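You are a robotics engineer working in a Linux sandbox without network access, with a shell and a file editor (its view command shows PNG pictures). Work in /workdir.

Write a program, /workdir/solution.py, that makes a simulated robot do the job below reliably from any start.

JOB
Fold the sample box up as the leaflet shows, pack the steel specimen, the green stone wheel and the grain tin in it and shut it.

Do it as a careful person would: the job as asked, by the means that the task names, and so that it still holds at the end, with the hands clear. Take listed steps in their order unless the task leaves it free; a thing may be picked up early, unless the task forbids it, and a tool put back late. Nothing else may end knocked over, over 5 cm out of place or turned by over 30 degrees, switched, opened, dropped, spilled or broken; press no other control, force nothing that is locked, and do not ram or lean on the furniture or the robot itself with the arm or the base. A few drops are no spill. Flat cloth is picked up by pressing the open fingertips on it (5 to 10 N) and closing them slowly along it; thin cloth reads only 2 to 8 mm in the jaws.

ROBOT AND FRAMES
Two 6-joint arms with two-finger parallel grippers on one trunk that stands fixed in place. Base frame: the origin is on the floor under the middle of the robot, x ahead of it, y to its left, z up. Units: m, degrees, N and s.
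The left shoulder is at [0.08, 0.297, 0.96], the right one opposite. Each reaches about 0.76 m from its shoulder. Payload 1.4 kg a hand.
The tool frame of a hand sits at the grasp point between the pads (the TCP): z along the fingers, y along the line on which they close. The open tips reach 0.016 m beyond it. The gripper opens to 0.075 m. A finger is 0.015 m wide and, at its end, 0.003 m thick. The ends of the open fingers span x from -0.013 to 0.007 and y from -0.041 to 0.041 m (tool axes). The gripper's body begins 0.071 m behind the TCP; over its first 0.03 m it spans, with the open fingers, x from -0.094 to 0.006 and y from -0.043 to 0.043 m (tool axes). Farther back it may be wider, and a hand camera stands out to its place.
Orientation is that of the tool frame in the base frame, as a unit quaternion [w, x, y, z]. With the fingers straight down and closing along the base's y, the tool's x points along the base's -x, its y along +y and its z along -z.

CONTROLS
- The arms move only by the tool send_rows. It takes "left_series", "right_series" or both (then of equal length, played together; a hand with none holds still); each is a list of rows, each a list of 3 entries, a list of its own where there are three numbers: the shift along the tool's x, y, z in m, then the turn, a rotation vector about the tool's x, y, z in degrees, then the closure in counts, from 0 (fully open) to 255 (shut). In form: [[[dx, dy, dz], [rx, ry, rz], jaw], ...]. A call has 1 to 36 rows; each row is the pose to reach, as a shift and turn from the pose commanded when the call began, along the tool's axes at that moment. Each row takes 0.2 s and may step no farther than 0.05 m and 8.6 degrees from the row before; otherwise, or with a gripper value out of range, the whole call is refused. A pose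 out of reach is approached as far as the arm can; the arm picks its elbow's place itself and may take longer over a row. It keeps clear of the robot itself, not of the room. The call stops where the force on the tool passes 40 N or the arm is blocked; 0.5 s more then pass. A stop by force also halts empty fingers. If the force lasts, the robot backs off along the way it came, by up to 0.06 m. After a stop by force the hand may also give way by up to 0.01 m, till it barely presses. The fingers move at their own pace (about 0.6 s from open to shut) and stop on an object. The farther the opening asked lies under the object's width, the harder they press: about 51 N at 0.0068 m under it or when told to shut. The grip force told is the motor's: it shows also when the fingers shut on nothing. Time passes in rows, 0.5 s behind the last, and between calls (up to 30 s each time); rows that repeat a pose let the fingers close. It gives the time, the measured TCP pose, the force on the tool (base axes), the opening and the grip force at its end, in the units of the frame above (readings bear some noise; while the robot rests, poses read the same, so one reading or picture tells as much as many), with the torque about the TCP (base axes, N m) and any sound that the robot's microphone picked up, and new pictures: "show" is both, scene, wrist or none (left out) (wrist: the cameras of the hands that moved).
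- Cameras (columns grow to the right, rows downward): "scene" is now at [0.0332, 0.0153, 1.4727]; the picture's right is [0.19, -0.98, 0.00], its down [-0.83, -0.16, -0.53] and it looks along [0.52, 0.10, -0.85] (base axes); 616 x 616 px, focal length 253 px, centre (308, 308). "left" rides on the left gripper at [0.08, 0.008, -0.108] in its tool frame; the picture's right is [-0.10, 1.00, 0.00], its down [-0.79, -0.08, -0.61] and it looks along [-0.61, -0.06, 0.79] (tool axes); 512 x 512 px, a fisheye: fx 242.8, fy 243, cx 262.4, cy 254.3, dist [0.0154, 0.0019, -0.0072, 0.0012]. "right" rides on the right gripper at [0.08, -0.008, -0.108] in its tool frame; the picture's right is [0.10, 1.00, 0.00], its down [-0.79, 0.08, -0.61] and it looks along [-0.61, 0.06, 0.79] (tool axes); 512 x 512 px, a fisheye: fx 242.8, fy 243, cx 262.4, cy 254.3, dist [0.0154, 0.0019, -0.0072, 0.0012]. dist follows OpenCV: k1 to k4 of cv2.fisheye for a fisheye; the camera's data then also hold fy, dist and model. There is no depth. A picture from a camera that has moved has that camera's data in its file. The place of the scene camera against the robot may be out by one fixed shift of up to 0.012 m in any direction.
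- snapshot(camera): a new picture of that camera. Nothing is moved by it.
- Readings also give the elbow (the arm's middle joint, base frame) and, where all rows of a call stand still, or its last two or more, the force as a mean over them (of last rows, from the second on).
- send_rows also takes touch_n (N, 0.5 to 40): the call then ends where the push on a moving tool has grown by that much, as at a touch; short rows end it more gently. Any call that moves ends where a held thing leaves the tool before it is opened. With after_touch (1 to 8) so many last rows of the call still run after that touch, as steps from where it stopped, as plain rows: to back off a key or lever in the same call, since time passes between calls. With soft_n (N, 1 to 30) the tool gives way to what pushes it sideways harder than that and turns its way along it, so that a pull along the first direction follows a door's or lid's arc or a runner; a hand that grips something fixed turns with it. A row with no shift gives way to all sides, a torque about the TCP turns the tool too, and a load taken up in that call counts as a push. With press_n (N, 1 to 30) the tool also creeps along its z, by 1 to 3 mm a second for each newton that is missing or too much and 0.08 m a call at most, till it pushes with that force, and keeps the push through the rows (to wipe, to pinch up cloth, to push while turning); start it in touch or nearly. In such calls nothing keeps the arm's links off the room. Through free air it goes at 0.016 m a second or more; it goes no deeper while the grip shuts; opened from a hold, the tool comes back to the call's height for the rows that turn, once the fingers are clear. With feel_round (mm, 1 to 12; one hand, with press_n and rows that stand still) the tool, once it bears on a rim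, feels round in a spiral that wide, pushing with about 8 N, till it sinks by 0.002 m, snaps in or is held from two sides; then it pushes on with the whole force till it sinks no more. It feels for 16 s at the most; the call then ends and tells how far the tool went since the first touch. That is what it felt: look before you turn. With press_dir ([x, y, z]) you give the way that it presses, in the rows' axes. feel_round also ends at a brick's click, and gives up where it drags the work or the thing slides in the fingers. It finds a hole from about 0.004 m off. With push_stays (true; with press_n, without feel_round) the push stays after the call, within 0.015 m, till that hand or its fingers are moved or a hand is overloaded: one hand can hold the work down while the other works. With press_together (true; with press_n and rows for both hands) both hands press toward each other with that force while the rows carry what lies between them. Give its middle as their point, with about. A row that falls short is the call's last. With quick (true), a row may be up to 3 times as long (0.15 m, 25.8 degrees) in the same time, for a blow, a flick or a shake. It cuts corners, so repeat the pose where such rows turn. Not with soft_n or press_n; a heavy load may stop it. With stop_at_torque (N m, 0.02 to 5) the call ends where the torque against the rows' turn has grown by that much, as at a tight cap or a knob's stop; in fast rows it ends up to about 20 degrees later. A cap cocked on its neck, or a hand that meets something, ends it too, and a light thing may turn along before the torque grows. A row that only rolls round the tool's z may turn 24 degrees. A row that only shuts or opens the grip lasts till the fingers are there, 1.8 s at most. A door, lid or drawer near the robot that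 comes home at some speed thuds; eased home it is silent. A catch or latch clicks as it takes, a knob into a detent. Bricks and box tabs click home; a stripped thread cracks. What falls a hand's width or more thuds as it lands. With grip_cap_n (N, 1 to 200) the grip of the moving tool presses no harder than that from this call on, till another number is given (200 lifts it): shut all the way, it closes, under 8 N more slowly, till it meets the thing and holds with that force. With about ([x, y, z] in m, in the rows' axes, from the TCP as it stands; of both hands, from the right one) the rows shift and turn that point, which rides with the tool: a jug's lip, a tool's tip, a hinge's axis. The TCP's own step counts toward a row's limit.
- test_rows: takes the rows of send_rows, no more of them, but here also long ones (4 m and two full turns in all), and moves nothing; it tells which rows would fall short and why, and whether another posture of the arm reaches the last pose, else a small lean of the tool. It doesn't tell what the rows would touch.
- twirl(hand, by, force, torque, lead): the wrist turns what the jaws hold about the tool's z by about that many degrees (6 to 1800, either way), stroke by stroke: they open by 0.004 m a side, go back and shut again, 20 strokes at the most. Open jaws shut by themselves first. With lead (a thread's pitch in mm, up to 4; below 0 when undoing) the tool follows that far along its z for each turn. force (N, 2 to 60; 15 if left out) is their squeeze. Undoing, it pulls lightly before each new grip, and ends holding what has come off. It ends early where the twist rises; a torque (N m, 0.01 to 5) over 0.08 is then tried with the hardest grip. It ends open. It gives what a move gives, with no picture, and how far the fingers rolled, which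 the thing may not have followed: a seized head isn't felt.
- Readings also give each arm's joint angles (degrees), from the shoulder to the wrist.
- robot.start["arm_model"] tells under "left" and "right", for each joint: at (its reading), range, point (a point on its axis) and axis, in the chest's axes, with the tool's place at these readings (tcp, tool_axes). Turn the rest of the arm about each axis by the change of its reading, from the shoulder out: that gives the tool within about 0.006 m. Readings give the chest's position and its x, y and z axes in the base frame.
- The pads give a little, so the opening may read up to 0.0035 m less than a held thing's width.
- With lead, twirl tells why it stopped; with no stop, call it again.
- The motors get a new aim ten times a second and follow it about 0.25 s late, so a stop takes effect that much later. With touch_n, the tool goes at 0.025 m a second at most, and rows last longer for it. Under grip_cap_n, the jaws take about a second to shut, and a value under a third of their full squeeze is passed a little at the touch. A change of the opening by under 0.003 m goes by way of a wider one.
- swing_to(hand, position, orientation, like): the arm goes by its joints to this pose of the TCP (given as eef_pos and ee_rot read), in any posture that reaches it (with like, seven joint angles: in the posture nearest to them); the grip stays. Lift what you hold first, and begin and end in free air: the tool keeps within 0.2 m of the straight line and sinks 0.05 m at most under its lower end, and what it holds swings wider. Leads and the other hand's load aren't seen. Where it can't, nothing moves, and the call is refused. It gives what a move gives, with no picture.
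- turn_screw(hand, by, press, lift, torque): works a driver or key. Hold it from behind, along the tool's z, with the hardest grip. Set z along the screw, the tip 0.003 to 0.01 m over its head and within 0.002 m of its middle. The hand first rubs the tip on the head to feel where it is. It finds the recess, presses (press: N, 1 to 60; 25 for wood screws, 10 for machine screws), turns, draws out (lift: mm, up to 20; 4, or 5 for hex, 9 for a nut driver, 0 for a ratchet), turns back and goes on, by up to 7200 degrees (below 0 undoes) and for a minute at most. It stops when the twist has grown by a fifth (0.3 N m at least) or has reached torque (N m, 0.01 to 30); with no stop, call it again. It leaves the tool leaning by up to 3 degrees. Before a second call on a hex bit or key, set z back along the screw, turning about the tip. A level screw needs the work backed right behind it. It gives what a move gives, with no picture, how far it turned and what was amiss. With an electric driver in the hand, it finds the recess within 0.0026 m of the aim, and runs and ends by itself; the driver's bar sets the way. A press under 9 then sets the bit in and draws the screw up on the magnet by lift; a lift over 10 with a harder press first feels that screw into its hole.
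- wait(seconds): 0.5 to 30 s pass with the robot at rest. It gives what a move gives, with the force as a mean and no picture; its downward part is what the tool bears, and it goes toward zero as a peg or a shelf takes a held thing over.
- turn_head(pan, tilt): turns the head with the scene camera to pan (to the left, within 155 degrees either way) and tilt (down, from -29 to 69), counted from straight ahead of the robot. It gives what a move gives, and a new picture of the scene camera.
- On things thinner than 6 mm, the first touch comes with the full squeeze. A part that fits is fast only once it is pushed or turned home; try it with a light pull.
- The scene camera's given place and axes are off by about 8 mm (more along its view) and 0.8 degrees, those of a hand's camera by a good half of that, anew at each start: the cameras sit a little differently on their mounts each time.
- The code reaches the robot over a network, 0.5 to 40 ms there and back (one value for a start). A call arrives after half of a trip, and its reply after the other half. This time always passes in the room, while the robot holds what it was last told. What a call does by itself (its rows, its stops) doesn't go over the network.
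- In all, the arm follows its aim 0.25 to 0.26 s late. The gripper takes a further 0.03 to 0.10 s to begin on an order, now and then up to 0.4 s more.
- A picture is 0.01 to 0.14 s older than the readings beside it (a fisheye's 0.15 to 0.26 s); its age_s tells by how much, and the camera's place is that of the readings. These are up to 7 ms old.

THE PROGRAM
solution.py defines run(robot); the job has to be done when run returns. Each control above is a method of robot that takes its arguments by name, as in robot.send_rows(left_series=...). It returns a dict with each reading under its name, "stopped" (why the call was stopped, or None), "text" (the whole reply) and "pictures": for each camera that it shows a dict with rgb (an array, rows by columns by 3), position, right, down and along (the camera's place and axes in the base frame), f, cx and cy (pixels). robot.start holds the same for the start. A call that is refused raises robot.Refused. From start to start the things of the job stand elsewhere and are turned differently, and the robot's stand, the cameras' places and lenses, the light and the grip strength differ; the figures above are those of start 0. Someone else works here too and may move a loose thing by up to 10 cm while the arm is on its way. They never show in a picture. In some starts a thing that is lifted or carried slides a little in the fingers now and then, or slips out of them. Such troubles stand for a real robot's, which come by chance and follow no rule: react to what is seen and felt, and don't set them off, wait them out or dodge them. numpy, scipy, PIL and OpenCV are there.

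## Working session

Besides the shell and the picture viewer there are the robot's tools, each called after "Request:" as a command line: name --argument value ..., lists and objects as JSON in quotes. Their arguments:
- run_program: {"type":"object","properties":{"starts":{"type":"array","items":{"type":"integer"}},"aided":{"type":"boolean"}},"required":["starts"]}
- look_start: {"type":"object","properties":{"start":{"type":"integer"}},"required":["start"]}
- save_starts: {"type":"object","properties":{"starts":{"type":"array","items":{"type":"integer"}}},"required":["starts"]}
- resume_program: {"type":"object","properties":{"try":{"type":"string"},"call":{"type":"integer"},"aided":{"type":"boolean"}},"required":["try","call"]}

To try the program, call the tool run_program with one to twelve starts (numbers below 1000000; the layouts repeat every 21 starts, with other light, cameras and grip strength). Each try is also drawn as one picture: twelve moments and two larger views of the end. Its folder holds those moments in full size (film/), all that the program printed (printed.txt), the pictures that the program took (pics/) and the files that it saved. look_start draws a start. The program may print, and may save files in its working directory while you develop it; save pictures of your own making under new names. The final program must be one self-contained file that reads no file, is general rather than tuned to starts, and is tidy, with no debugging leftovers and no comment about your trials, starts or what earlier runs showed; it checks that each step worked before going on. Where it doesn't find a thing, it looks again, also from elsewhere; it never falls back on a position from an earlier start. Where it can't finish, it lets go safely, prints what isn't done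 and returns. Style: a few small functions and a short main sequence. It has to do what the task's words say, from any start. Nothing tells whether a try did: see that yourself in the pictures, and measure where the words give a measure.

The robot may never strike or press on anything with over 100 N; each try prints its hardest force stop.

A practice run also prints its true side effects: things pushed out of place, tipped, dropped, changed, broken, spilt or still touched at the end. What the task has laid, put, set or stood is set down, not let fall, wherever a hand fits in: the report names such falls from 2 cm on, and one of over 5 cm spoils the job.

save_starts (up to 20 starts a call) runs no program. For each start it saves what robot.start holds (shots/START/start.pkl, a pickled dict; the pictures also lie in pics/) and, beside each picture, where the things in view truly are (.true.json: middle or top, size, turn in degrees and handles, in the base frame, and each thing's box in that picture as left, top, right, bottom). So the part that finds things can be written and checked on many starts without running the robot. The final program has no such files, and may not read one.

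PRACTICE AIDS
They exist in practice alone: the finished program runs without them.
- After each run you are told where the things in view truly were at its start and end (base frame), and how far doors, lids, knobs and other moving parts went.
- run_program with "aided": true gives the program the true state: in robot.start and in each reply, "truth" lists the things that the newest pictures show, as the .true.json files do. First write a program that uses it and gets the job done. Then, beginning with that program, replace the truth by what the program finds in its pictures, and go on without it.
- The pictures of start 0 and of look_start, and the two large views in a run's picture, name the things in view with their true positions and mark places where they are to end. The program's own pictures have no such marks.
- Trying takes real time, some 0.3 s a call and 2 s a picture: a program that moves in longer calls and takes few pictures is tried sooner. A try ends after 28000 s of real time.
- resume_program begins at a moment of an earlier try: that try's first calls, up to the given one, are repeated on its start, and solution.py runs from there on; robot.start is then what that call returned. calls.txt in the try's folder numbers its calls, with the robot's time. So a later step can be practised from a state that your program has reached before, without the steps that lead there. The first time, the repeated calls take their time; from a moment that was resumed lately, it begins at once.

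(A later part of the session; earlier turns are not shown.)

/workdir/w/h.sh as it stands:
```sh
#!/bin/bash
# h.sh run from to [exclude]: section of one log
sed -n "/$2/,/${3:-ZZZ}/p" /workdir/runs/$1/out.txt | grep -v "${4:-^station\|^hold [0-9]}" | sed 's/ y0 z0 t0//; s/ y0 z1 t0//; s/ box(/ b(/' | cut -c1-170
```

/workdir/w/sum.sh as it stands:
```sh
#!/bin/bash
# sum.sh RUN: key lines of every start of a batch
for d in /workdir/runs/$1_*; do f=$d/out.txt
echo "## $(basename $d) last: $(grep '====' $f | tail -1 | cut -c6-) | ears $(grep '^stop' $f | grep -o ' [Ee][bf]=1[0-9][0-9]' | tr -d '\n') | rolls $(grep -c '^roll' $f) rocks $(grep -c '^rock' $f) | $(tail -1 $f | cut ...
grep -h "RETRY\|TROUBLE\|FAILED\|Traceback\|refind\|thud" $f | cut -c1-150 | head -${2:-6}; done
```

Request:
run_program --starts '[15,16,17,18,19,32,35,25]' --aided true

```text
start 15: the program ran to its end; ended at 682 s after 373 calls; force stops 0; side effects: none; picture: runs/080_start15/film.png
truly, at the start (base frame, m): sample box middle [0.311, -0.112, 0.741], turned 27.0 degrees; steel specimen middle [0.331, -0.358, 0.75], turned -171.0 degrees; sample box inside top [0.311, -0.111, 0.743], turned 27.0 degrees; green stone wheel middle [0.443, -0.287, 0.749], turned -59.0 degrees; grain tin middle [0.479, 0.284, 0.749], turned 106.0 degrees; sample box back wall middle [0.268, -0.027, 0.741], turned to -0.0 degrees (shut 90.0, open 0.0); sample box lid middle [0.226, 0.053, 0.741], turned to -0.0 degrees (shut 90.0, open 0.0); sample box right back ear middle [0.362, 0.02, 0.741], turned to 0.0 degrees (shut 90.0, open 0.0); sample box right lid wing middle [0.31, 0.099, 0.741], turned to 0.0 degrees (shut 90.0, open 0.0); sample box left back ear middle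 [0.174, -0.076, 0.741], turned to 0.0 degrees (shut 90.0, open 0.0); sample box left lid wing middle [0.14, 0.013, 0.741], turned to 0.0 degrees (shut 90.0, open 0.0); sample box lid flap middle [0.187, 0.13, 0.741], turned to 0.0 degrees (shut 90.0, open 0.0); sample box right side middle [0.405, -0.064, 0.741], turned to -0.0 degrees (shut 90.0, open 0.0); sample box left front ear middle [0.262, -0.247, 0.741], turned to -0.0 degrees (shut 90.0, open 0.0); sample box left side middle [0.217, -0.161, 0.741], turned to 0.0 degrees (shut 90.0, open 0.0); sample box wall top middle [0.368, -0.222, 0.741], turned to -0.0 degrees (shut 90.0, open 0.0)
truly, at the end (base frame, m): sample box middle [0.334, -0.085, 0.741], turned -9.0 degrees; steel specimen middle [0.334, -0.046, 0.753], turned -6.0 degrees; sample box inside top [0.334, -0.084, 0.743], turned -9.0 degrees; green stone wheel middle [0.298, -0.092, 0.752], turned -66.0 degrees; grain tin middle [0.361, -0.098, 0.752], turned 80.0 degrees; sample box wall top middle [0.324, -0.153, 0.79], turned to 80.9 degrees (shut 90.0, open 0.0); sample box front wall middle [0.323, -0.156, 0.766], turned to 89.5 degrees (shut 90.0, open 0.0); sample box inner wall middle [0.325, -0.149, 0.767], turned to 98.2 degrees (shut 90.0, open 0.0); sample box left front ear middle [0.272, -0.145, 0.766], turned to 89.6 degrees (shut 90.0, open 0.0); sample box lid flap middle [0.325, -0.145, 0.766], turned to 85.4 degrees (shut 90.0, open 0.0); sample box lid middle [0.335, -0.078, 0.787], turned to 94.3 degrees (shut 90.0, open 0.0); sample box right side middle [0.415, -0.097, 0.766], turned to 89.7 degrees (shut 90.0, open 0.0); sample box left side middle [0.253, -0.073, 0.766], turned to 89.7 degrees (shut 90.0, open 0.0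); sample box right lid wing middle [0.411, -0.092, 0.769], turned to 89.8 degrees (shut 90.0, open 0.0); sample box left lid wing middle [0.258, -0.069, 0.769], turned to 88.5 degrees (shut 90.0, open 0.0); sample box right back ear middle [0.398, -0.026, 0.766], turned to 89.4 degrees (shut 90.0, open 0.0)
truly, parts that move: sample box back wall turns from 90 (shut) to 0 (open) degrees: -0 at the start, -6 to 90.5 on the way, 86.5 at the end; sample box lid turns from 90 (shut) to 0 (open) degrees: -0 at the start, -5.5 to 94.3 on the way, 94.3 at the end; sample box right back ear turns from 90 (shut) to 0 (open) degrees: 0 at the start, -42.3 to 152.1 on the way, 89.4 at the end; sample box right lid wing turns from 90 (shut) to 0 (open) degrees: 0 at the start, 0 to 155.2 on the way, 89.8 at the end; sample box left back ear turns from 90 (shut) to 0 (open) degrees: 0 at the start, -38.7 to 152.1 on the way, 90.1 at the end; sample box left lid wing turns from 90 (shut) to 0 (open) degrees: 0 at the start, 0 to 153.9 on the way, 88.5 at the end; sample box lid flap turns from 90 (shut) to 0 (open) degrees: 0 at the start, 0 to 112.1 on the way, 85.4 at the end; sample box right side turns from 90 (shut) to 0 (open) degrees: -0 at the start, -0 to 152.5 on the way, 89.7 at the end

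start 16: the program ran to its end; ended at 176 s after 75 calls; force stops 0; side effects: none; picture: runs/080_start16/film.png
truly, at the start (base frame, m): sample box middle [0.47, 0.091, 0.741], turned 176.0 degrees; steel specimen middle [0.321, -0.18, 0.75], turned 7.0 degrees; sample box inside top [0.47, 0.09, 0.743], turned 176.0 degrees; green stone wheel middle [0.616, -0.236, 0.749], turned -136.0 degrees; grain tin middle [0.358, 0.422, 0.749], turned 2.0 degrees; sample box right front ear middle [0.372, 0.196, 0.741], turned to -0.0 degrees (shut 90.0, open 0.0); sample box right lid wing middle [0.361, -0.09, 0.741], turned to 0.0 degrees (shut 90.0, open 0.0); sample box right side middle [0.365, 0.099, 0.741], turned to -0.0 degrees (shut 90.0, open 0.0); sample box right back ear middle [0.358, 0.004, 0.741], turned to 0.0 degrees (shut 90.0, open 0.0); sample box front wall middle [0.477, 0.187, 0.741], turned to -0.0 degrees (shut 90.0, open 0.0); sample box wall top middle [0.479, 0.214, 0.741], turned to -0.0 degrees (shut 90.0, open 0.0); sample box lid middle [0.457, -0.094, 0.741], turned to 0.0 degrees (shut 90.0, open 0.0); sample box inner wall middle [0.481, 0.241, 0.741], turned to 0.0 degrees (shut 90.0, open 0.0); sample box lid flap middle [0.45, -0.18, 0.741], turned to 0.0 degrees (shut 90.0, open 0.0); sample box back wall middle [0.463, -0.004, 0.741], turned to -0.0 degrees (shut 90.0, open 0.0); sample box left front ear middle [0.582, 0.181, 0.741], turned to -0.0 degrees (shut 90.0, open 0.0)
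truly, at the end (base frame, m): sample box middle [0.47, 0.091, 0.741], turned 176.0 degrees; steel specimen middle [0.321, -0.18, 0.75], turned 7.0 degrees; sample box inside top [0.47, 0.09, 0.743], turned 176.0 degrees; green stone wheel middle [0.616, -0.236, 0.749], turned -136.0 degrees; grain tin middle [0.358, 0.422, 0.749], turned 2.0 degrees; sample box right front ear middle [0.372, 0.196, 0.741], turned to -0.0 degrees (shut 90.0, open 0.0); sample box inner wall middle [0.481, 0.241, 0.741], turned to 0.0 degrees (shut 90.0, open 0.0); sample box wall top middle [0.479, 0.214, 0.741], turned to -0.0 degrees (shut 90.0, open 0.0); sample box front wall middle [0.477, 0.187, 0.741], turned to -0.0 degrees (shut 90.0, open 0.0); sample box right side middle [0.365, 0.099, 0.741], turned to -0.0 degrees (shut 90.0, open 0.0); sample box left front ear middle [0.582, 0.181, 0.741], turned to -0.0 degrees (shut 90.0, open 0.0); fine abrasive segment middle [0.43, -0.802, 0.771], turned 0.0 degrees; coarse abrasive segment middle [0.43, -0.846, 0.771], turned 0.0 degrees; sample box right back ear middle [0.358, 0.004, 0.741], turned to 0.0 degrees (shut 90.0, open 0.0)
truly, parts that move: sample box right front ear turns from 90 (shut) to 0 (open) degrees: -0 at the start, -0 to -0 on the way, -0 at the end; sample box right lid wing turns from 90 (shut) to 0 (open) degrees: 0 at the start, 0 to 0 on the way, 0 at the end; sample box right side turns from 90 (shut) to 0 (open) degrees: -0 at the start, -0 to -0 on the way, -0 at the end; sample box right back ear turns from 90 (shut) to 0 (open) degrees: 0 at the start, 0 to 0 on the way, 0 at the end; sample box front wall turns from 90 (shut) to 0 (open) degrees: -0 at the start, -0 to -0 on the way, -0 at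 the end; sample box wall top turns from 90 (shut) to 0 (open) degrees: -0 at the start, -0 to -0 on the way, -0 at the end; sample box lid turns from 90 (shut) to 0 (open) degrees: 0 at the start, 0 to 0 on the way, 0 at the end; sample box inner wall turns from 90 (shut) to 0 (open) degrees: 0 at the start, 0 to 0 on the way, 0 at the end

start 17: the program ran to its end; ended at 512 s after 285 calls; force stops 0; side effects: none; picture: runs/080_start17/film.png
truly, at the start (base frame, m): sample box middle [0.436, -0.053, 0.741], turned -178.0 degrees; steel specimen middle [0.344, -0.347, 0.75], turned -58.0 degrees; sample box inside top [0.436, -0.055, 0.743], turned -178.0 degrees; green stone wheel middle [0.662, -0.234, 0.749], turned 145.0 degrees; grain tin middle [0.41, 0.339, 0.749], turned -21.0 degrees; sample box right back ear middle [0.334, -0.152, 0.741], turned to 0.0 degrees (shut 90.0, open 0.0); sample box right front ear middle [0.327, 0.041, 0.741], turned to -0.0 degrees (shut 90.0, open 0.0); sample box right lid wing middle [0.348, -0.246, 0.741], turned to 0.0 degrees (shut 90.0, open 0.0); sample box back wall middle [0.439, -0.149, 0.741], turned to -0.0 degrees (shut 90.0, open 0.0); sample box lid middle [0.443, -0.239, 0.741], turned to 0.0 degrees (shut 90.0, open 0.0); sample box inner wall middle [0.43, 0.097, 0.741], turned to 0.0 degrees (shut 90.0, open 0.0); sample box wall top middle [0.431, 0.07, 0.741], turned to -0.0 degrees (shut 90.0, open 0.0); sample box front wall middle [0.432, 0.043, 0.741], turned to -0.0 degrees (shut 90.0, open 0.0); sample box right side middle [0.33, -0.057, 0.741], turned to -0.0 degrees (shut 90.0, open 0.0); sample box lid flap middle [0.446, -0.325, 0.741], turned to 0.0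 degrees (shut 90.0, open 0.0); sample box left lid wing middle [0.538, -0.239, 0.741], turned to 0.0 degrees (shut 90.0, open 0.0)
truly, at the end (base frame, m): sample box middle [0.402, 0.064, 0.741], turned -178.0 degrees; steel specimen middle [0.396, 0.02, 0.753], turned 2.0 degrees; sample box inside top [0.402, 0.062, 0.743], turned -178.0 degrees; green stone wheel middle [0.662, -0.234, 0.749], turned 145.0 degrees; grain tin middle [0.38, 0.399, 0.749], turned -19.0 degrees; sample box left lid wing middle [0.485, -0.09, 0.825], turned to 88.8 degrees (shut 90.0, open 0.0); sample box lid flap middle [0.41, -0.152, 0.866], turned to 63.3 degrees (shut 90.0, open 0.0); sample box lid middle [0.408, -0.101, 0.808], turned to -0.1 degrees (shut 90.0, open 0.0); sample box left back ear middle [0.459, -0.003, 0.766], turned to 88.3 degrees (shut 90.0, open 0.0); sample box back wall middle [0.405, -0.028, 0.756], turned to 35.7 degrees (shut 90.0, open 0.0); sample box right lid wing middle [0.33, -0.096, 0.825], turned to 88.8 degrees (shut 90.0, open 0.0); sample box left side middle [0.483, 0.067, 0.766], turned to 89.8 degrees (shut 90.0, open 0.0); sample box right back ear middle [0.349, -0.008, 0.766], turned to 88.1 degrees (shut 90.0, open 0.0); sample box wall top middle [0.399, 0.132, 0.79], turned to 81.3 degrees (shut 90.0, open 0.0); sample box right front ear middle [0.346, 0.13, 0.766], turned to 89.6 degrees (shut 90.0, open 0.0); sample box front wall middle [0.399, 0.135, 0.766], turned to 89.5 degrees (shut 90.0, open 0.0)
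truly, parts that move: sample box right back ear turns from 90 (shut) to 0 (open) degrees: 0 at the start, -38.6 to 151 on the way, 88.1 at the end; sample box right front ear turns from 90 (shut) to 0 (open) degrees: -0 at the start, -38.1 to 141.9 on the way, 89.6 at the end; sample box right lid wing turns from 90 (shut) to 0 (open) degrees: 0 at the start, 0 to 153.6 on the way, 88.8 at the end; sample box back wall turns from 90 (shut) to 0 (open) degrees: -0 at the start, -5.6 to 83.6 on the way, 35.7 at the end; sample box lid turns from 90 (shut) to 0 (open) degrees: 0 at the start, -6.6 to 12.7 on the way, -0.1 at the end; sample box inner wall turns from 90 (shut) to 0 (open) degrees: 0 at the start, 0 to 108.4 on the way, 97.7 at the end; sample box wall top turns from 90 (shut) to 0 (open) degrees: -0 at the start, -0 to 97 on the way, 81.3 at the end; sample box front wall turns from 90 (shut) to 0 (open) degrees: -0 at the start, -2.3 to 91.9 on the way, 89.5 at the end

start 18: the program ran to its end; ended at 553 s after 312 calls; force stops 0; side effects: none; picture: runs/080_start18/film.png
truly, at the start (base frame, m): sample box middle [0.359, 0.009, 0.741], turned 5.0 degrees; steel specimen middle [0.538, -0.221, 0.75], turned 108.0 degrees; sample box inside top [0.359, 0.011, 0.743], turned 5.0 degrees; green stone wheel middle [0.395, -0.275, 0.749], turned 56.0 degrees; grain tin middle [0.439, 0.456, 0.749], turned 141.0 degrees; sample box inner wall middle [0.372, -0.14, 0.741], turned to 0.0 degrees (shut 90.0, open 0.0); sample box lid middle [0.344, 0.195, 0.741], turned to 0.0 degrees (shut 90.0, open 0.0); sample box wall top middle [0.37, -0.113, 0.741], turned to -0.0 degrees (shut 90.0, open 0.0); sample box back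 wall middle [0.352, 0.105, 0.741], turned to -0.0 degrees (shut 90.0, open 0.0); sample box front wall middle [0.367, -0.086, 0.741], turned to -0.0 degrees (shut 90.0, open 0.0); sample box right lid wing middle [0.439, 0.206, 0.741], turned to 0.0 degrees (shut 90.0, open 0.0); sample box right back ear middle [0.457, 0.113, 0.741], turned to 0.0 degrees (shut 90.0, open 0.0); sample box left lid wing middle [0.249, 0.19, 0.741], turned to 0.0 degrees (shut 90.0, open 0.0); sample box lid flap middle [0.337, 0.281, 0.741], turned to 0.0 degrees (shut 90.0, open 0.0); sample box left front ear middle [0.262, -0.096, 0.741], turned to -0.0 degrees (shut 90.0, open 0.0); sample box left back ear middle [0.246, 0.096, 0.741], turned to 0.0 degrees (shut 90.0, open 0.0)
truly, at the end (base frame, m): sample box middle [0.409, -0.041, 0.741], turned 1.0 degrees; steel specimen middle [0.402, -0.006, 0.753], turned -179.0 degrees; sample box inside top [0.409, -0.039, 0.743], turned 1.0 degrees; green stone wheel middle [0.375, -0.057, 0.752], turned 117.0 degrees; grain tin middle [0.439, -0.052, 0.752], turned 106.0 degrees; sample box wall top middle [0.41, -0.109, 0.79], turned to 84.2 degrees (shut 90.0, open 0.0); sample box left front ear middle [0.358, -0.11, 0.766], turned to 89.6 degrees (shut 90.0, open 0.0); sample box front wall middle [0.41, -0.112, 0.766], turned to 89.4 degrees (shut 90.0, open 0.0); sample box inner wall middle [0.41, -0.105, 0.767], turned to 94.9 degrees (shut 90.0, open 0.0); sample box left side middle [0.328, -0.042, 0.766], turned to 89.7 degrees (shut 90.0, open 0.0); sample box left lid wing middle [0.332, -0.037, 0.769], turned to 87.8 degrees (shut 90.0, open 0.0); sample box lid middle [0.409, -0.034, 0.787], turned to 94.2 degrees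 (shut 90.0, open 0.0); sample box left back ear middle [0.354, 0.027, 0.766], turned to 89.4 degrees (shut 90.0, open 0.0); sample box back wall middle [0.409, 0.032, 0.766], turned to 87.5 degrees (shut 90.0, open 0.0); sample box right side middle [0.491, -0.04, 0.766], turned to 89.9 degrees (shut 90.0, open 0.0); sample box right lid wing middle [0.487, -0.035, 0.769], turned to 89.3 degrees (shut 90.0, open 0.0)
truly, parts that move: sample box inner wall turns from 90 (shut) to 0 (open) degrees: 0 at the start, 0 to 108.6 on the way, 94.9 at the end; sample box lid turns from 90 (shut) to 0 (open) degrees: 0 at the start, -5.8 to 94.2 on the way, 94.2 at the end; sample box wall top turns from 90 (shut) to 0 (open) degrees: -0 at the start, -0 to 97.6 on the way, 84.2 at the end; sample box back wall turns from 90 (shut) to 0 (open) degrees: -0 at the start, -5.8 to 90.5 on the way, 87.5 at the end; sample box front wall turns from 90 (shut) to 0 (open) degrees: -0 at the start, -3.8 to 92 on the way, 89.4 at the end; sample box right lid wing turns from 90 (shut) to 0 (open) degrees: 0 at the start, 0 to 154.8 on the way, 89.3 at the end; sample box right back ear turns from 90 (shut) to 0 (open) degrees: 0 at the start, -52.5 to 152.4 on the way, 88.9 at the end; sample box left lid wing turns from 90 (shut) to 0 (open) degrees: 0 at the start, 0 to 153.2 on the way, 87.8 at the end

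start 19: the program ran to its end; ended at 585 s after 324 calls; force stops 0; side effects: none; picture: runs/080_start19/film.png
truly, at the start (base frame, m): sample box middle [0.397, 0.157, 0.741], turned 176.0 degrees; steel specimen middle [0.309, -0.305, 0.75], turned -79.0 degrees; sample box inside top [0.397, 0.155, 0.743], turned 176.0 degrees; green stone wheel middle [0.467, -0.286, 0.749], turned -127.0 degrees; grain tin middle [0.335, 0.505, 0.749], turned 31.0 degrees; sample box right front ear middle [0.298, 0.261, 0.741], turned to -0.0 degrees (shut 90.0, open 0.0); sample box lid flap middle [0.38, -0.115, 0.741], turned to 0.0 degrees (shut 90.0, open 0.0); sample box right lid wing middle [0.29, -0.026, 0.741], turned to 0.0 degrees (shut 90.0, open 0.0); sample box lid middle [0.385, -0.029, 0.741], turned to 0.0 degrees (shut 90.0, open 0.0); sample box right side middle [0.292, 0.163, 0.741], turned to -0.0 degrees (shut 90.0, open 0.0); sample box front wall middle [0.404, 0.252, 0.741], turned to -0.0 degrees (shut 90.0, open 0.0); sample box wall top middle [0.405, 0.28, 0.741], turned to -0.0 degrees (shut 90.0, open 0.0); sample box inner wall middle [0.407, 0.307, 0.741], turned to 0.0 degrees (shut 90.0, open 0.0); sample box back wall middle [0.391, 0.061, 0.741], turned to -0.0 degrees (shut 90.0, open 0.0); sample box right back ear middle [0.286, 0.068, 0.741], turned to 0.0 degrees (shut 90.0, open 0.0); sample box left lid wing middle [0.48, -0.038, 0.741], turned to 0.0 degrees (shut 90.0, open 0.0)
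truly, at the end (base frame, m): sample box wall top middle [0.381, 0.13, 0.79], turned to 87.9 degrees (shut 90.0, open 0.0); sample box front wall middle [0.381, 0.133, 0.766], turned to 89.4 degrees (shut 90.0, open 0.0); sample box inner wall middle [0.381, 0.126, 0.766], turned to 91.3 degrees (shut 90.0, open 0.0); sample box lid flap middle [0.381, 0.121, 0.767], turned to 85.8 degrees (shut 90.0, open 0.0); sample box right side middle [0.301, 0.06, 0.766], turned to 89.7 degrees (shut 90.0, open 0.0); sample box right lid wing middle [0.305, 0.055, 0.77], turned to 88.5 degrees (shut 90.0, open 0.0); sample box lid middle [0.383, 0.054, 0.788], turned to 93.8 degrees (shut 90.0, open 0.0); sample box left side middle [0.464, 0.063, 0.766], turned to 89.7 degrees (shut 90.0, open 0.0); sample box right back ear middle [0.329, -0.008, 0.766], turned to 89.4 degrees (shut 90.0, open 0.0); sample box back wall middle [0.384, -0.011, 0.766], turned to 87.4 degrees (shut 90.0, open 0.0)
truly, parts that move: sample box right front ear turns from 90 (shut) to 0 (open) degrees: -0 at the start, -36.9 to 142.4 on the way, 89.6 at the end; sample box lid flap turns from 90 (shut) to 0 (open) degrees: 0 at the start, 0 to 112.2 on the way, 85.8 at the end; sample box right lid wing turns from 90 (shut) to 0 (open) degrees: 0 at the start, 0 to 153 on the way, 88.5 at the end; sample box lid turns from 90 (shut) to 0 (open) degrees: 0 at the start, -5.1 to 93.8 on the way, 93.8 at the end; sample box right side turns from 90 (shut) to 0 (open) degrees: -0 at the start, -0 to 150.7 on the way, 89.7 at the end; sample box front wall turns from 90 (shut) to 0 (open) degrees: -0 at the start, -0.7 to 91.6 on the way, 89.4 at the end; sample box wall top turns from 90 (shut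) to 0 (open) degrees: -0 at the start, -0 to 97.7 on the way, 87.9 at the end; sample box inner wall turns from 90 (shut) to 0 (open) degrees: 0 at the start, 0 to 100.8 on the way, 91.3 at the end

start 32: the program ran to its end; ended at 690 s after 392 calls; force stops 2, the hardest at 40 N; side effects: none; picture: runs/080_start32/film.png
truly, at the start (base frame, m): sample box middle [0.3, 0.027, 0.741], turned -29.0 degrees; steel specimen middle [0.249, -0.16, 0.75], turned -20.0 degrees; sample box inside top [0.301, 0.029, 0.743], turned -29.0 degrees; green stone wheel middle [0.425, -0.192, 0.749], turned -172.0 degrees; grain tin middle [0.288, 0.423, 0.749], turned -62.0 degrees; sample box right front ear middle [0.346, -0.109, 0.741], turned to -0.0 degrees (shut 90.0, open 0.0); sample box back wall middle [0.346, 0.111, 0.741], turned to -0.0 degrees (shut 90.0, open 0.0); sample box left back ear middle [0.254, 0.162, 0.741], turned to 0.0 degrees (shut 90.0, open 0.0); sample box front wall middle [0.254, -0.056, 0.741], turned to -0.0 degrees (shut 90.0, open 0.0); sample box wall top middle [0.241, -0.08, 0.741], turned to -0.0 degrees (shut 90.0, open 0.0); sample box inner wall middle [0.228, -0.104, 0.741], turned to 0.0 degrees (shut 90.0, open 0.0); sample box right side middle [0.393, -0.023, 0.741], turned to -0.0 degrees (shut 90.0, open 0.0); sample box lid middle [0.39, 0.191, 0.741], turned to -0.0 degrees (shut 90.0, open 0.0); sample box left side middle [0.208, 0.078, 0.741], turned to -0.0 degrees (shut 90.0, open 0.0); sample box left lid wing middle [0.308, 0.239, 0.741], turned to 0.0 degrees (shut 90.0, open 0.0); sample box right back ear middle [0.439, 0.06, 0.741], turned to 0.0 degrees (shut 90.0, open 0.0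)
truly, at the end (base frame, m): sample box middle [0.397, -0.034, 0.741], turned 1.0 degrees; steel specimen middle [0.39, 0.003, 0.753], turned 175.0 degrees; sample box inside top [0.397, -0.032, 0.743], turned 1.0 degrees; green stone wheel middle [0.359, -0.046, 0.752], turned -158.0 degrees; grain tin middle [0.427, -0.042, 0.752], turned -121.0 degrees; sample box wall top middle [0.398, -0.102, 0.79], turned to 83.1 degrees (shut 90.0, open 0.0); sample box left front ear middle [0.346, -0.103, 0.766], turned to 89.6 degrees (shut 90.0, open 0.0); sample box front wall middle [0.398, -0.106, 0.766], turned to 89.4 degrees (shut 90.0, open 0.0); sample box inner wall middle [0.398, -0.099, 0.767], turned to 96.0 degrees (shut 90.0, open 0.0); sample box left side middle [0.315, -0.035, 0.766], turned to 89.7 degrees (shut 90.0, open 0.0); sample box left lid wing middle [0.319, -0.031, 0.769], turned to 88.6 degrees (shut 90.0, open 0.0); sample box lid middle [0.396, -0.027, 0.787], turned to 94.4 degrees (shut 90.0, open 0.0); sample box left back ear middle [0.341, 0.034, 0.766], turned to 89.4 degrees (shut 90.0, open 0.0); sample box right side middle [0.478, -0.032, 0.766], turned to 89.9 degrees (shut 90.0, open 0.0); sample box right lid wing middle [0.474, -0.028, 0.769], turned to 89.9 degrees (shut 90.0, open 0.0); sample box back wall middle [0.395, 0.039, 0.766], turned to 87.5 degrees (shut 90.0, open 0.0)
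truly, parts that move: sample box right front ear turns from 90 (shut) to 0 (open) degrees: -0 at the start, -52.2 to 142.2 on the way, 89.6 at the end; sample box back wall turns from 90 (shut) to 0 (open) degrees: -0 at the start, -5.7 to 90.5 on the way, 87.5 at the end; sample box left back ear turns from 90 (shut) to 0 (open) degrees: 0 at the start, -35 to 151.5 on the way, 89.4 at the end; sample box front wall turns from 90 (shut) to 0 (open) degrees: -0 at the start, -4.2 to 91.5 on the way, 89.4 at the end; sample box wall top turns from 90 (shut) to 0 (open) degrees: -0 at the start, -0 to 97.6 on the way, 83.1 at the end; sample box inner wall turns from 90 (shut) to 0 (open) degrees: 0 at the start, 0 to 108.5 on the way, 96 at the end; sample box right side turns from 90 (shut) to 0 (open) degrees: -0 at the start, -3.9 to 154.8 on the way, 89.9 at the end; sample box lid turns from 90 (shut) to 0 (open) degrees: -0 at the start, -4.7 to 94.4 on the way, 94.4 at the end

start 35: the program did not end by itself; ended at 27605 s after 37436 calls; force stops 0; side effects: none; picture: runs/080_start35/film.png
truly, at the start (base frame, m): sample box middle [0.307, -0.033, 0.741], turned 0.0 degrees; steel specimen middle [0.213, -0.239, 0.75], turned 86.0 degrees; sample box inside top [0.307, -0.031, 0.743], turned 0.0 degrees; green stone wheel middle [0.581, -0.265, 0.749], turned 174.0 degrees; grain tin middle [0.338, 0.39, 0.749], turned -118.0 degrees; sample box back wall middle [0.306, 0.063, 0.741], turned to -0.0 degrees (shut 90.0, open 0.0); sample box left back ear middle [0.201, 0.062, 0.741], turned to 0.0 degrees (shut 90.0, open 0.0); sample box lid middle [0.306, 0.153, 0.741], turned to -0.0 degrees (shut 90.0, open 0.0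); sample box inner wall middle [0.307, -0.183, 0.741], turned to 0.0 degrees (shut 90.0, open 0.0); sample box wall top middle [0.307, -0.156, 0.741], turned to -0.0 degrees (shut 90.0, open 0.0); sample box left lid wing middle [0.211, 0.156, 0.741], turned to 0.0 degrees (shut 90.0, open 0.0); sample box front wall middle [0.307, -0.129, 0.741], turned to -0.0 degrees (shut 90.0, open 0.0); sample box left front ear middle [0.201, -0.131, 0.741], turned to -0.0 degrees (shut 90.0, open 0.0); sample box left side middle [0.201, -0.033, 0.741], turned to -0.0 degrees (shut 90.0, open 0.0); sample box right back ear middle [0.412, 0.063, 0.741], turned to 0.0 degrees (shut 90.0, open 0.0); sample box right lid wing middle [0.401, 0.157, 0.741], turned to 0.0 degrees (shut 90.0, open 0.0)
truly, at the end (base frame, m): sample box middle [0.386, -0.061, 0.741], turned -2.0 degrees; steel specimen middle [0.213, -0.239, 0.75], turned 86.0 degrees; sample box inside top [0.387, -0.059, 0.743], turned -2.0 degrees; green stone wheel middle [0.581, -0.265, 0.749], turned 174.0 degrees; grain tin middle [0.323, 0.475, 0.749], turned -93.0 degrees; sample box wall top middle [0.383, -0.129, 0.79], turned to 83.2 degrees (shut 90.0, open 0.0); sample box front wall middle [0.383, -0.133, 0.766], turned to 89.4 degrees (shut 90.0, open 0.0); sample box left side middle [0.305, -0.057, 0.766], turned to 89.2 degrees (shut 90.0, open 0.0); sample box inner wall middle [0.384, -0.126, 0.767], turned to 95.8 degrees (shut 90.0, open 0.0); sample box lid flap middle [0.395, 0.146, 0.876], turned to 62.8 degrees (shut 90.0, open 0.0); sample box left back ear middle [0.335, 0.011, 0.766], turned to 88.2 degrees (shut 90.0, open 0.0); sample box left lid wing middle [0.316, 0.093, 0.83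], turned to 89.7 degrees (shut 90.0, open 0.0); sample box right side middle [0.468, -0.064, 0.766], turned to 89.7 degrees (shut 90.0, open 0.0); sample box lid middle [0.393, 0.099, 0.814], turned to 0.5 degrees (shut 90.0, open 0.0); sample box back wall middle [0.39, 0.029, 0.757], turned to 39.1 degrees (shut 90.0, open 0.0); sample box right back ear middle [0.444, 0.006, 0.766], turned to 88.7 degrees (shut 90.0, open 0.0)
truly, parts that move: sample box back wall turns from 90 (shut) to 0 (open) degrees: -0 at the start, -5.3 to 85.1 on the way, 39.1 at the end; sample box left back ear turns from 90 (shut) to 0 (open) degrees: 0 at the start, -38.7 to 151.2 on the way, 88.2 at the end; sample box lid turns from 90 (shut) to 0 (open) degrees: -0 at the start, -7.1 to 12.2 on the way, 0.5 at the end; sample box inner wall turns from 90 (shut) to 0 (open) degrees: 0 at the start, 0 to 108.4 on the way, 95.8 at the end; sample box wall top turns from 90 (shut) to 0 (open) degrees: -0 at the start, -0 to 97.6 on the way, 83.2 at the end; sample box left lid wing turns from 90 (shut) to 0 (open) degrees: 0 at the start, 0 to 154.1 on the way, 89.7 at the end; sample box front wall turns from 90 (shut) to 0 (open) degrees: -0 at the start, -1.4 to 91.2 on the way, 89.4 at the end; sample box left front ear turns from 90 (shut) to 0 (open) degrees: -0 at the start, -38.2 to 141.4 on the way, 89.6 at the end

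start 25: the program ran to its end; ended at 600 s after 339 calls; force stops 0; side effects: none; picture: runs/080_start25/film.png
truly, at the start (base frame, m): sample box middle [0.518, 0.154, 0.741], turned 28.0 degrees; steel specimen middle [0.378, -0.121, 0.75], turned -155.0 degrees; sample box inside top [0.517, 0.156, 0.743], turned 28.0 degrees; green stone wheel middle [0.422, -0.208, 0.749], turned -78.0 degrees; grain tin middle [0.429, 0.501, 0.749], turned -67.0 degrees; sample box left lid wing middle [0.346, 0.278, 0.741], turned to 0.0 degrees (shut 90.0, open 0.0); sample box left back ear middle [0.38, 0.19, 0.741], turned to 0.0 degrees (shut 90.0, open 0.0); sample box left front ear middle [0.469, 0.019, 0.741], turned to -0.0 degrees (shut 90.0, open 0.0); sample box lid middle [0.432, 0.319, 0.741], turned to -0.0 degrees (shut 90.0, open 0.0); sample box back wall middle [0.474, 0.239, 0.741], turned to -0.0 degrees (shut 90.0, open 0.0); sample box lid flap middle [0.392, 0.396, 0.741], turned to 0.0 degrees (shut 90.0, open 0.0); sample box left side middle [0.424, 0.105, 0.741], turned to -0.0 degrees (shut 90.0, open 0.0); sample box right lid wing middle [0.515, 0.366, 0.741], turned to 0.0 degrees (shut 90.0, open 0.0); sample box wall top middle [0.575, 0.045, 0.741], turned to -0.0 degrees (shut 90.0, open 0.0); sample box front wall middle [0.562, 0.069, 0.741], turned to -0.0 degrees (shut 90.0, open 0.0); sample box inner wall middle [0.587, 0.021, 0.741], turned to 0.0 degrees (shut 90.0, open 0.0)
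truly, at the end (base frame, m): sample box middle [0.384, -0.051, 0.741], turned 1.0 degrees; steel specimen middle [0.377, -0.017, 0.753], turned -179.0 degrees; sample box inside top [0.384, -0.049, 0.743], turned 1.0 degrees; green stone wheel middle [0.348, -0.065, 0.752], turned -43.0 degrees; grain tin middle [0.41, -0.059, 0.752], turned -113.0 degrees; sample box wall top middle [0.385, -0.119, 0.79], turned to 81.3 degrees (shut 90.0, open 0.0); sample box left front ear middle [0.333, -0.12, 0.766], turned to 89.6 degrees (shut 90.0, open 0.0); sample box front wall middle [0.385, -0.122, 0.766], turned to 89.5 degrees (shut 90.0, open 0.0); sample box inner wall middle [0.385, -0.115, 0.767], turned to 97.8 degrees (shut 90.0, open 0.0); sample box lid flap middle [0.385, -0.111, 0.766], turned to 85.7 degrees (shut 90.0, open 0.0); sample box left side middle [0.302, -0.052, 0.766], turned to 89.7 degrees (shut 90.0, open 0.0); sample box left lid wing middle [0.306, -0.048, 0.77], turned to 88.0 degrees (shut 90.0, open 0.0); sample box lid middle [0.384, -0.044, 0.788], turned to 94.0 degrees (shut 90.0, open 0.0); sample box right side middle [0.466, -0.049, 0.766], turned to 89.9 degrees (shut 90.0, open 0.0); sample box right lid wing middle [0.461, -0.045, 0.77], turned to 89.3 degrees (shut 90.0, open 0.0); sample box left back ear middle [0.328, 0.017, 0.766], turned to 89.4 degrees (shut 90.0, open 0.0)
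truly, parts that move: sample box left lid wing turns from 90 (shut) to 0 (open) degrees: 0 at the start, 0 to 153.3 on the way, 88 at the end; sample box left back ear turns from 90 (shut) to 0 (open) degrees: 0 at the start, -39.7 to 152.1 on the way, 89.4 at the end; sample box left front ear turns from 90 (shut) to 0 (open) degrees: -0 at the start, -39.2 to 141.7 on the way, 89.6 at the end; sample box lid turns from 90 (shut) to 0 (open) degrees: -0 at the start, -7 to 94 on the way, 94 at the end; sample box back wall turns from 90 (shut) to 0 (open) degrees: -0 at the start, -4.2 to 90.5 on the way, 90.5 at the end; sample box lid flap turns from 90 (shut) to 0 (open) degrees: 0 at the start, 0 to 112.4 on the way, 85.7 at the end; sample box left side turns from 90 (shut) to 0 (open) degrees: -0 at the start, -0 to 151.3 on the way, 89.7 at the end; sample box right lid wing turns from 90 (shut) to 0 (open) degrees: 0 at the start, 0 to 155.8 on the way, 89.3 at the end
```

```bash
cd /workdir/w; ./sum.sh 080
```

```text
## 080_start15 last: end2 (call 369) | ears  eb=152 Eb=152 ef=142 Ef=142 | rolls 13 rocks 5 | end    t=682 r
## 080_start16 last: size (call 1) | ears  | rolls 0 rocks 0 | TROUBLE the bl
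look008 r 6/290 d(10 22 0|0 0 -1)  FAILED box(-20 11) y-1 z0 t0 
refind [-0.022  0.048  0.   ] -0.4994635453515453 0.5088678718116996
look008 r 4/283 d(21 16 0|-0 0 -1)  FAILED box(2 -37) y0 z0 t0 
look010 r 14/275 d(8 -2 0|-0 0 1)  FAILED box(2 -37) y0 z0 t0 
refind [ 0.003 -0.015  0.   ] 3.2283637255249062 0.42036249263322284
look010 r 25/237 d(19 12 0|-0 0 1)  FAILED box(-2 -21) y-4 z0 t0 
## 080_start17 last: green stone wheel (call 282) | ears  eb=151 Eb=151 ef=142 Ef=142 | rolls 15 rocks 3 | TROUBLE stoppe
RETRY stopped in row 12 (right hand): the arm was blocked (hand on something outside); the commanded pose is now the measured one
TROUBLE stopped in row 2 (right hand): the arm was blocked (hand on something outside); the commanded pose is now the measured one ['line 986, in pick
## 080_start18 last: end2 (call 308) | ears  eb=152 Eb=152 ef=142 Ef=142 | rolls 14 rocks 3 | end    t=553 r
## 080_start19 last: end2 (call 320) | ears  eb=152 Eb=151 ef=142 Ef=142 | rolls 12 rocks 2 | end    t=585 r
## 080_start25 last: end2 (call 335) | ears  eb=152 Eb=152 ef=142 Ef=142 | rolls 13 rocks 3 | end    t=600 r
look014 r 119/67 d(0 1 0|0 0 -0)  FAILED box(-11 7) y0 z0 t0 
refind [-0.009 -0.006 -0.   ] -1.0285195466445118 0.33722764606922334
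look014 r 118/68 d(7 1 0|0 0 0)  FAILED box(-2 13) y1 z0 t0 
## 080_start32 last: end2 (call 388) | ears  eb=151 Eb=152 ef=141 Ef=142 | rolls 12 rocks 3 | end    t=690 r
RETRY stopped in row 2 (right hand): the force on the tool passed its limit at 40 N (the readings are from after the stop); the commanded pose is now 
RETRY stopped in row 4 (right hand): the force on the tool passed its limit at 40 N (the readings are from after the stop); the commanded pose is now 
look142 l 87/47 d(13 -3 -8|-0 -1 1) F:10/10 T:5/6 I:17/17 B:4/4 lid:4/4 FAILED box(13 -2) y-1 z40 t13 F=10 T=6 I=17 B=4 lid=4 
RETRY the far side is not in the fingers
## 080_start35 last: steel specimen (call 244) | ears  eb=151 Eb=152 ef=141 Ef=142 | rolls 12 rocks 3 |    FAULT None 
```

```bash
cd /workdir/w; sed -n '/==== steel/,$p' /workdir/runs/080_start35/out.txt | head -14 | cut -c1-220; tail -2 /workdir/runs/080_start35/out.txt | cut -c1-250; echo; ./h.sh 080_start17 "==== green" ZZZ XXX | cut -c1-200 | head -24; echo; head -14 /workdir/runs/080_start16/out.txt | cut -c1-150; ./h.sh 080_start32 "==== handle" "==== near side" | grep -B4 "RETRY" | cut -c1-150 | head -24
```

```text
==== steel specimen (call 244)
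transfer steel specimen right lean 0 0 slack -1.0 9.0 to [ 0.394 -0.009  0.743]
fly right up 0.06 back 0.0 free 18.0
   FAULT None ["row 21 (row 21: the arm would meet the robot's body; short by 0.014 m and 0.0 degrees)"] of 23
   FAULT None ["row 1 (row 1: the arm would meet the robot's body; short by 0.043 m and 1.0 degrees)"] of 2
   FAULT None ["row 1 (row 1: the arm would meet the robot's body; short by 0.044 m and 1.0 degrees)"] of 1
good steel 0.99 at (0.228 -0.234) off (15 4) y2
   FAULT None ["row 1 (row 1: the arm would meet the robot's body; short by 0.027 m and 1.0 degrees)"] of 3
   FAULT None ["row 1 (row 1: the arm would meet the robot's body; short by 0.03 m and 1.0 degrees)"] of 3
   FAULT None ["row 1 (row 1: the arm would meet the robot's body; short by 0.029 m and 1.0 degrees)"] of 3
   FAULT None ["row 1 (row 1: the arm would meet the robot's body; short by 0.027 m and 1.0 degrees)"] of 3
   FAULT None ["row 1 (row 1: the arm would meet the robot's body; short by 0.03 m and 1.0 degrees)"] of 3
   FAULT None ["row 1 (row 1: the arm would meet the robot's body; short by 0.028 m and 1.0 degrees)"] of 3
   FAULT None ["row 1 (row 1: the arm would meet the robot's body; short by 0.028 m and 1.0 degrees)"] of 3
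   FAULT None ["row 1 (row 1: the arm would meet the robot's body; short by 0.028 m and 1.0 degrees)"] of 3
   FAULT None ["row 1 (row 1: the arm would meet the robot's body; short by 0.029 m and 1.0 degrees)"] of 3

==== green stone wheel (call 282)
transfer green stone wheel left lean 24 0 slack -4.0 17.0 to [ 0.363 -0.066  0.743]
fly left up 0.03 back 0.0 free 29.0
   FAULT stopped in row 12 (right hand): the arm was blocked (hand on something [] of 12
RETRY stopped in row 12 (right hand): the arm was blocked (hand on something outside); the commanded pose is now the measured one
   FAULT stopped in row 2 (right hand): the arm was blocked (hand on something  [] of 2
TROUBLE stopped in row 2 (right hand): the arm was blocked (hand on something outside); the commanded pose is now the measured one ['line 986, in pick_up', 'line 835, in 

==== size (call 1)
blank [0.491 0.101 0.74 ] 174.9422268298118 0.6482533993161353
blank [ 0.491 -0.1    0.74 ] 4.954969797389128 0.6465361788578902
room 0.24 -0.745 0.47000000000000003 [ 0.676 -0.099  0.74 ] -11.767463088371263 0.9467816
look008 r 6/290 d(10 22 0|0 0 -1)  FAILED box(-20 11) y-1 z0 t0 
refind [-0.022  0.048  0.   ] -0.4994635453515453 0.5088678718116996
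look008 r 4/283 d(21 16 0|-0 0 -1)  FAILED box(2 -37) y0 z0 t0 
look010 r 14/275 d(8 -2 0|-0 0 1)  FAILED box(2 -37) y0 z0 t0 
refind [ 0.003 -0.015  0.   ] 3.2283637255249062 0.42036249263322284
look010 r 25/237 d(19 12 0|-0 0 1)  FAILED box(-2 -21) y-4 z0 t0 
look012 r 18/144 d(3 9 0|0 0 -1)  FAILED box(-2 -21) y-4 z0 t0 
refind [-0.015  0.02   0.   ] -3.3889836007770513 0.41921907928159124
look012 r 16/146 d(7 3 0|0 0 0)  FAILED box(15 -41) y0 z0 t0 
look014 r 16/257 d(35 10 0|-0 0 0)  FAILED box(15 -41) y0 z0 t0 
push   t=160 r (-3 -167 1.5) F(0.3 -7.4 2.0) w=75.0 g=1 b(2 1) 
top    t=161 r (-3 -167 9.7) F(0.7 -3.8 -0.6) w=75.0 g=1 b(2 1) F=3 T=1 I=1 
off    t=164 r (-6 -184 9.3) F(0.5 0.8 0.4) w=74.6 g=0 b(2 1) F=1 
   FAULT stopped in row 2 (right hand): the force on the tool passed its limit  [] of 2
RETRY stopped in row 2 (right hand): the force on the tool passed its limit at 40 N (the readings are from after the stop); the commanded pose is now 
--
clearance green stone wheel 0.06996447777961101
clearance grain tin 0.08009135781549392
look106 r 114/0 d(-5 1 0|-0 0 -2)  b(5 0) y-1 z0 t0 
   FAULT stopped in row 4 (right hand): the force on the tool passed its limit  [] of 4
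RETRY stopped in row 4 (right hand): the force on the tool passed its limit at 40 N (the readings are from after the stop); the commanded pose is now 
--
==== far side (call 139)
look142 l 87/47 d(13 -3 -8|-0 -1 1) F:10/10 T:5/6 I:17/17 B:4/4 lid:4/4 FAILED b(13 -2) y-1 z40 t13 F=10 T=6 I=17 B=4 lid=4 
gape   t=245 l (108 -20 6.1) F(0.7 1.1 1.3) w=69.8 g=0 b(9 -7) y-2 z31 t16 S=-4 Eb=6 F=13 T=4 I=14 B=8 lid=6 
pinch  t=246 l (100 -20 22.1) F(0.5 -1.0 0.1) w=0.0 g=39 b(10 -6) y-2 z33 t15 S=-1 Eb=1 I=15 B=6 
RETRY the far side is not in the fingers
```

View /workdir/runs/080_start16/fit_008.jpg

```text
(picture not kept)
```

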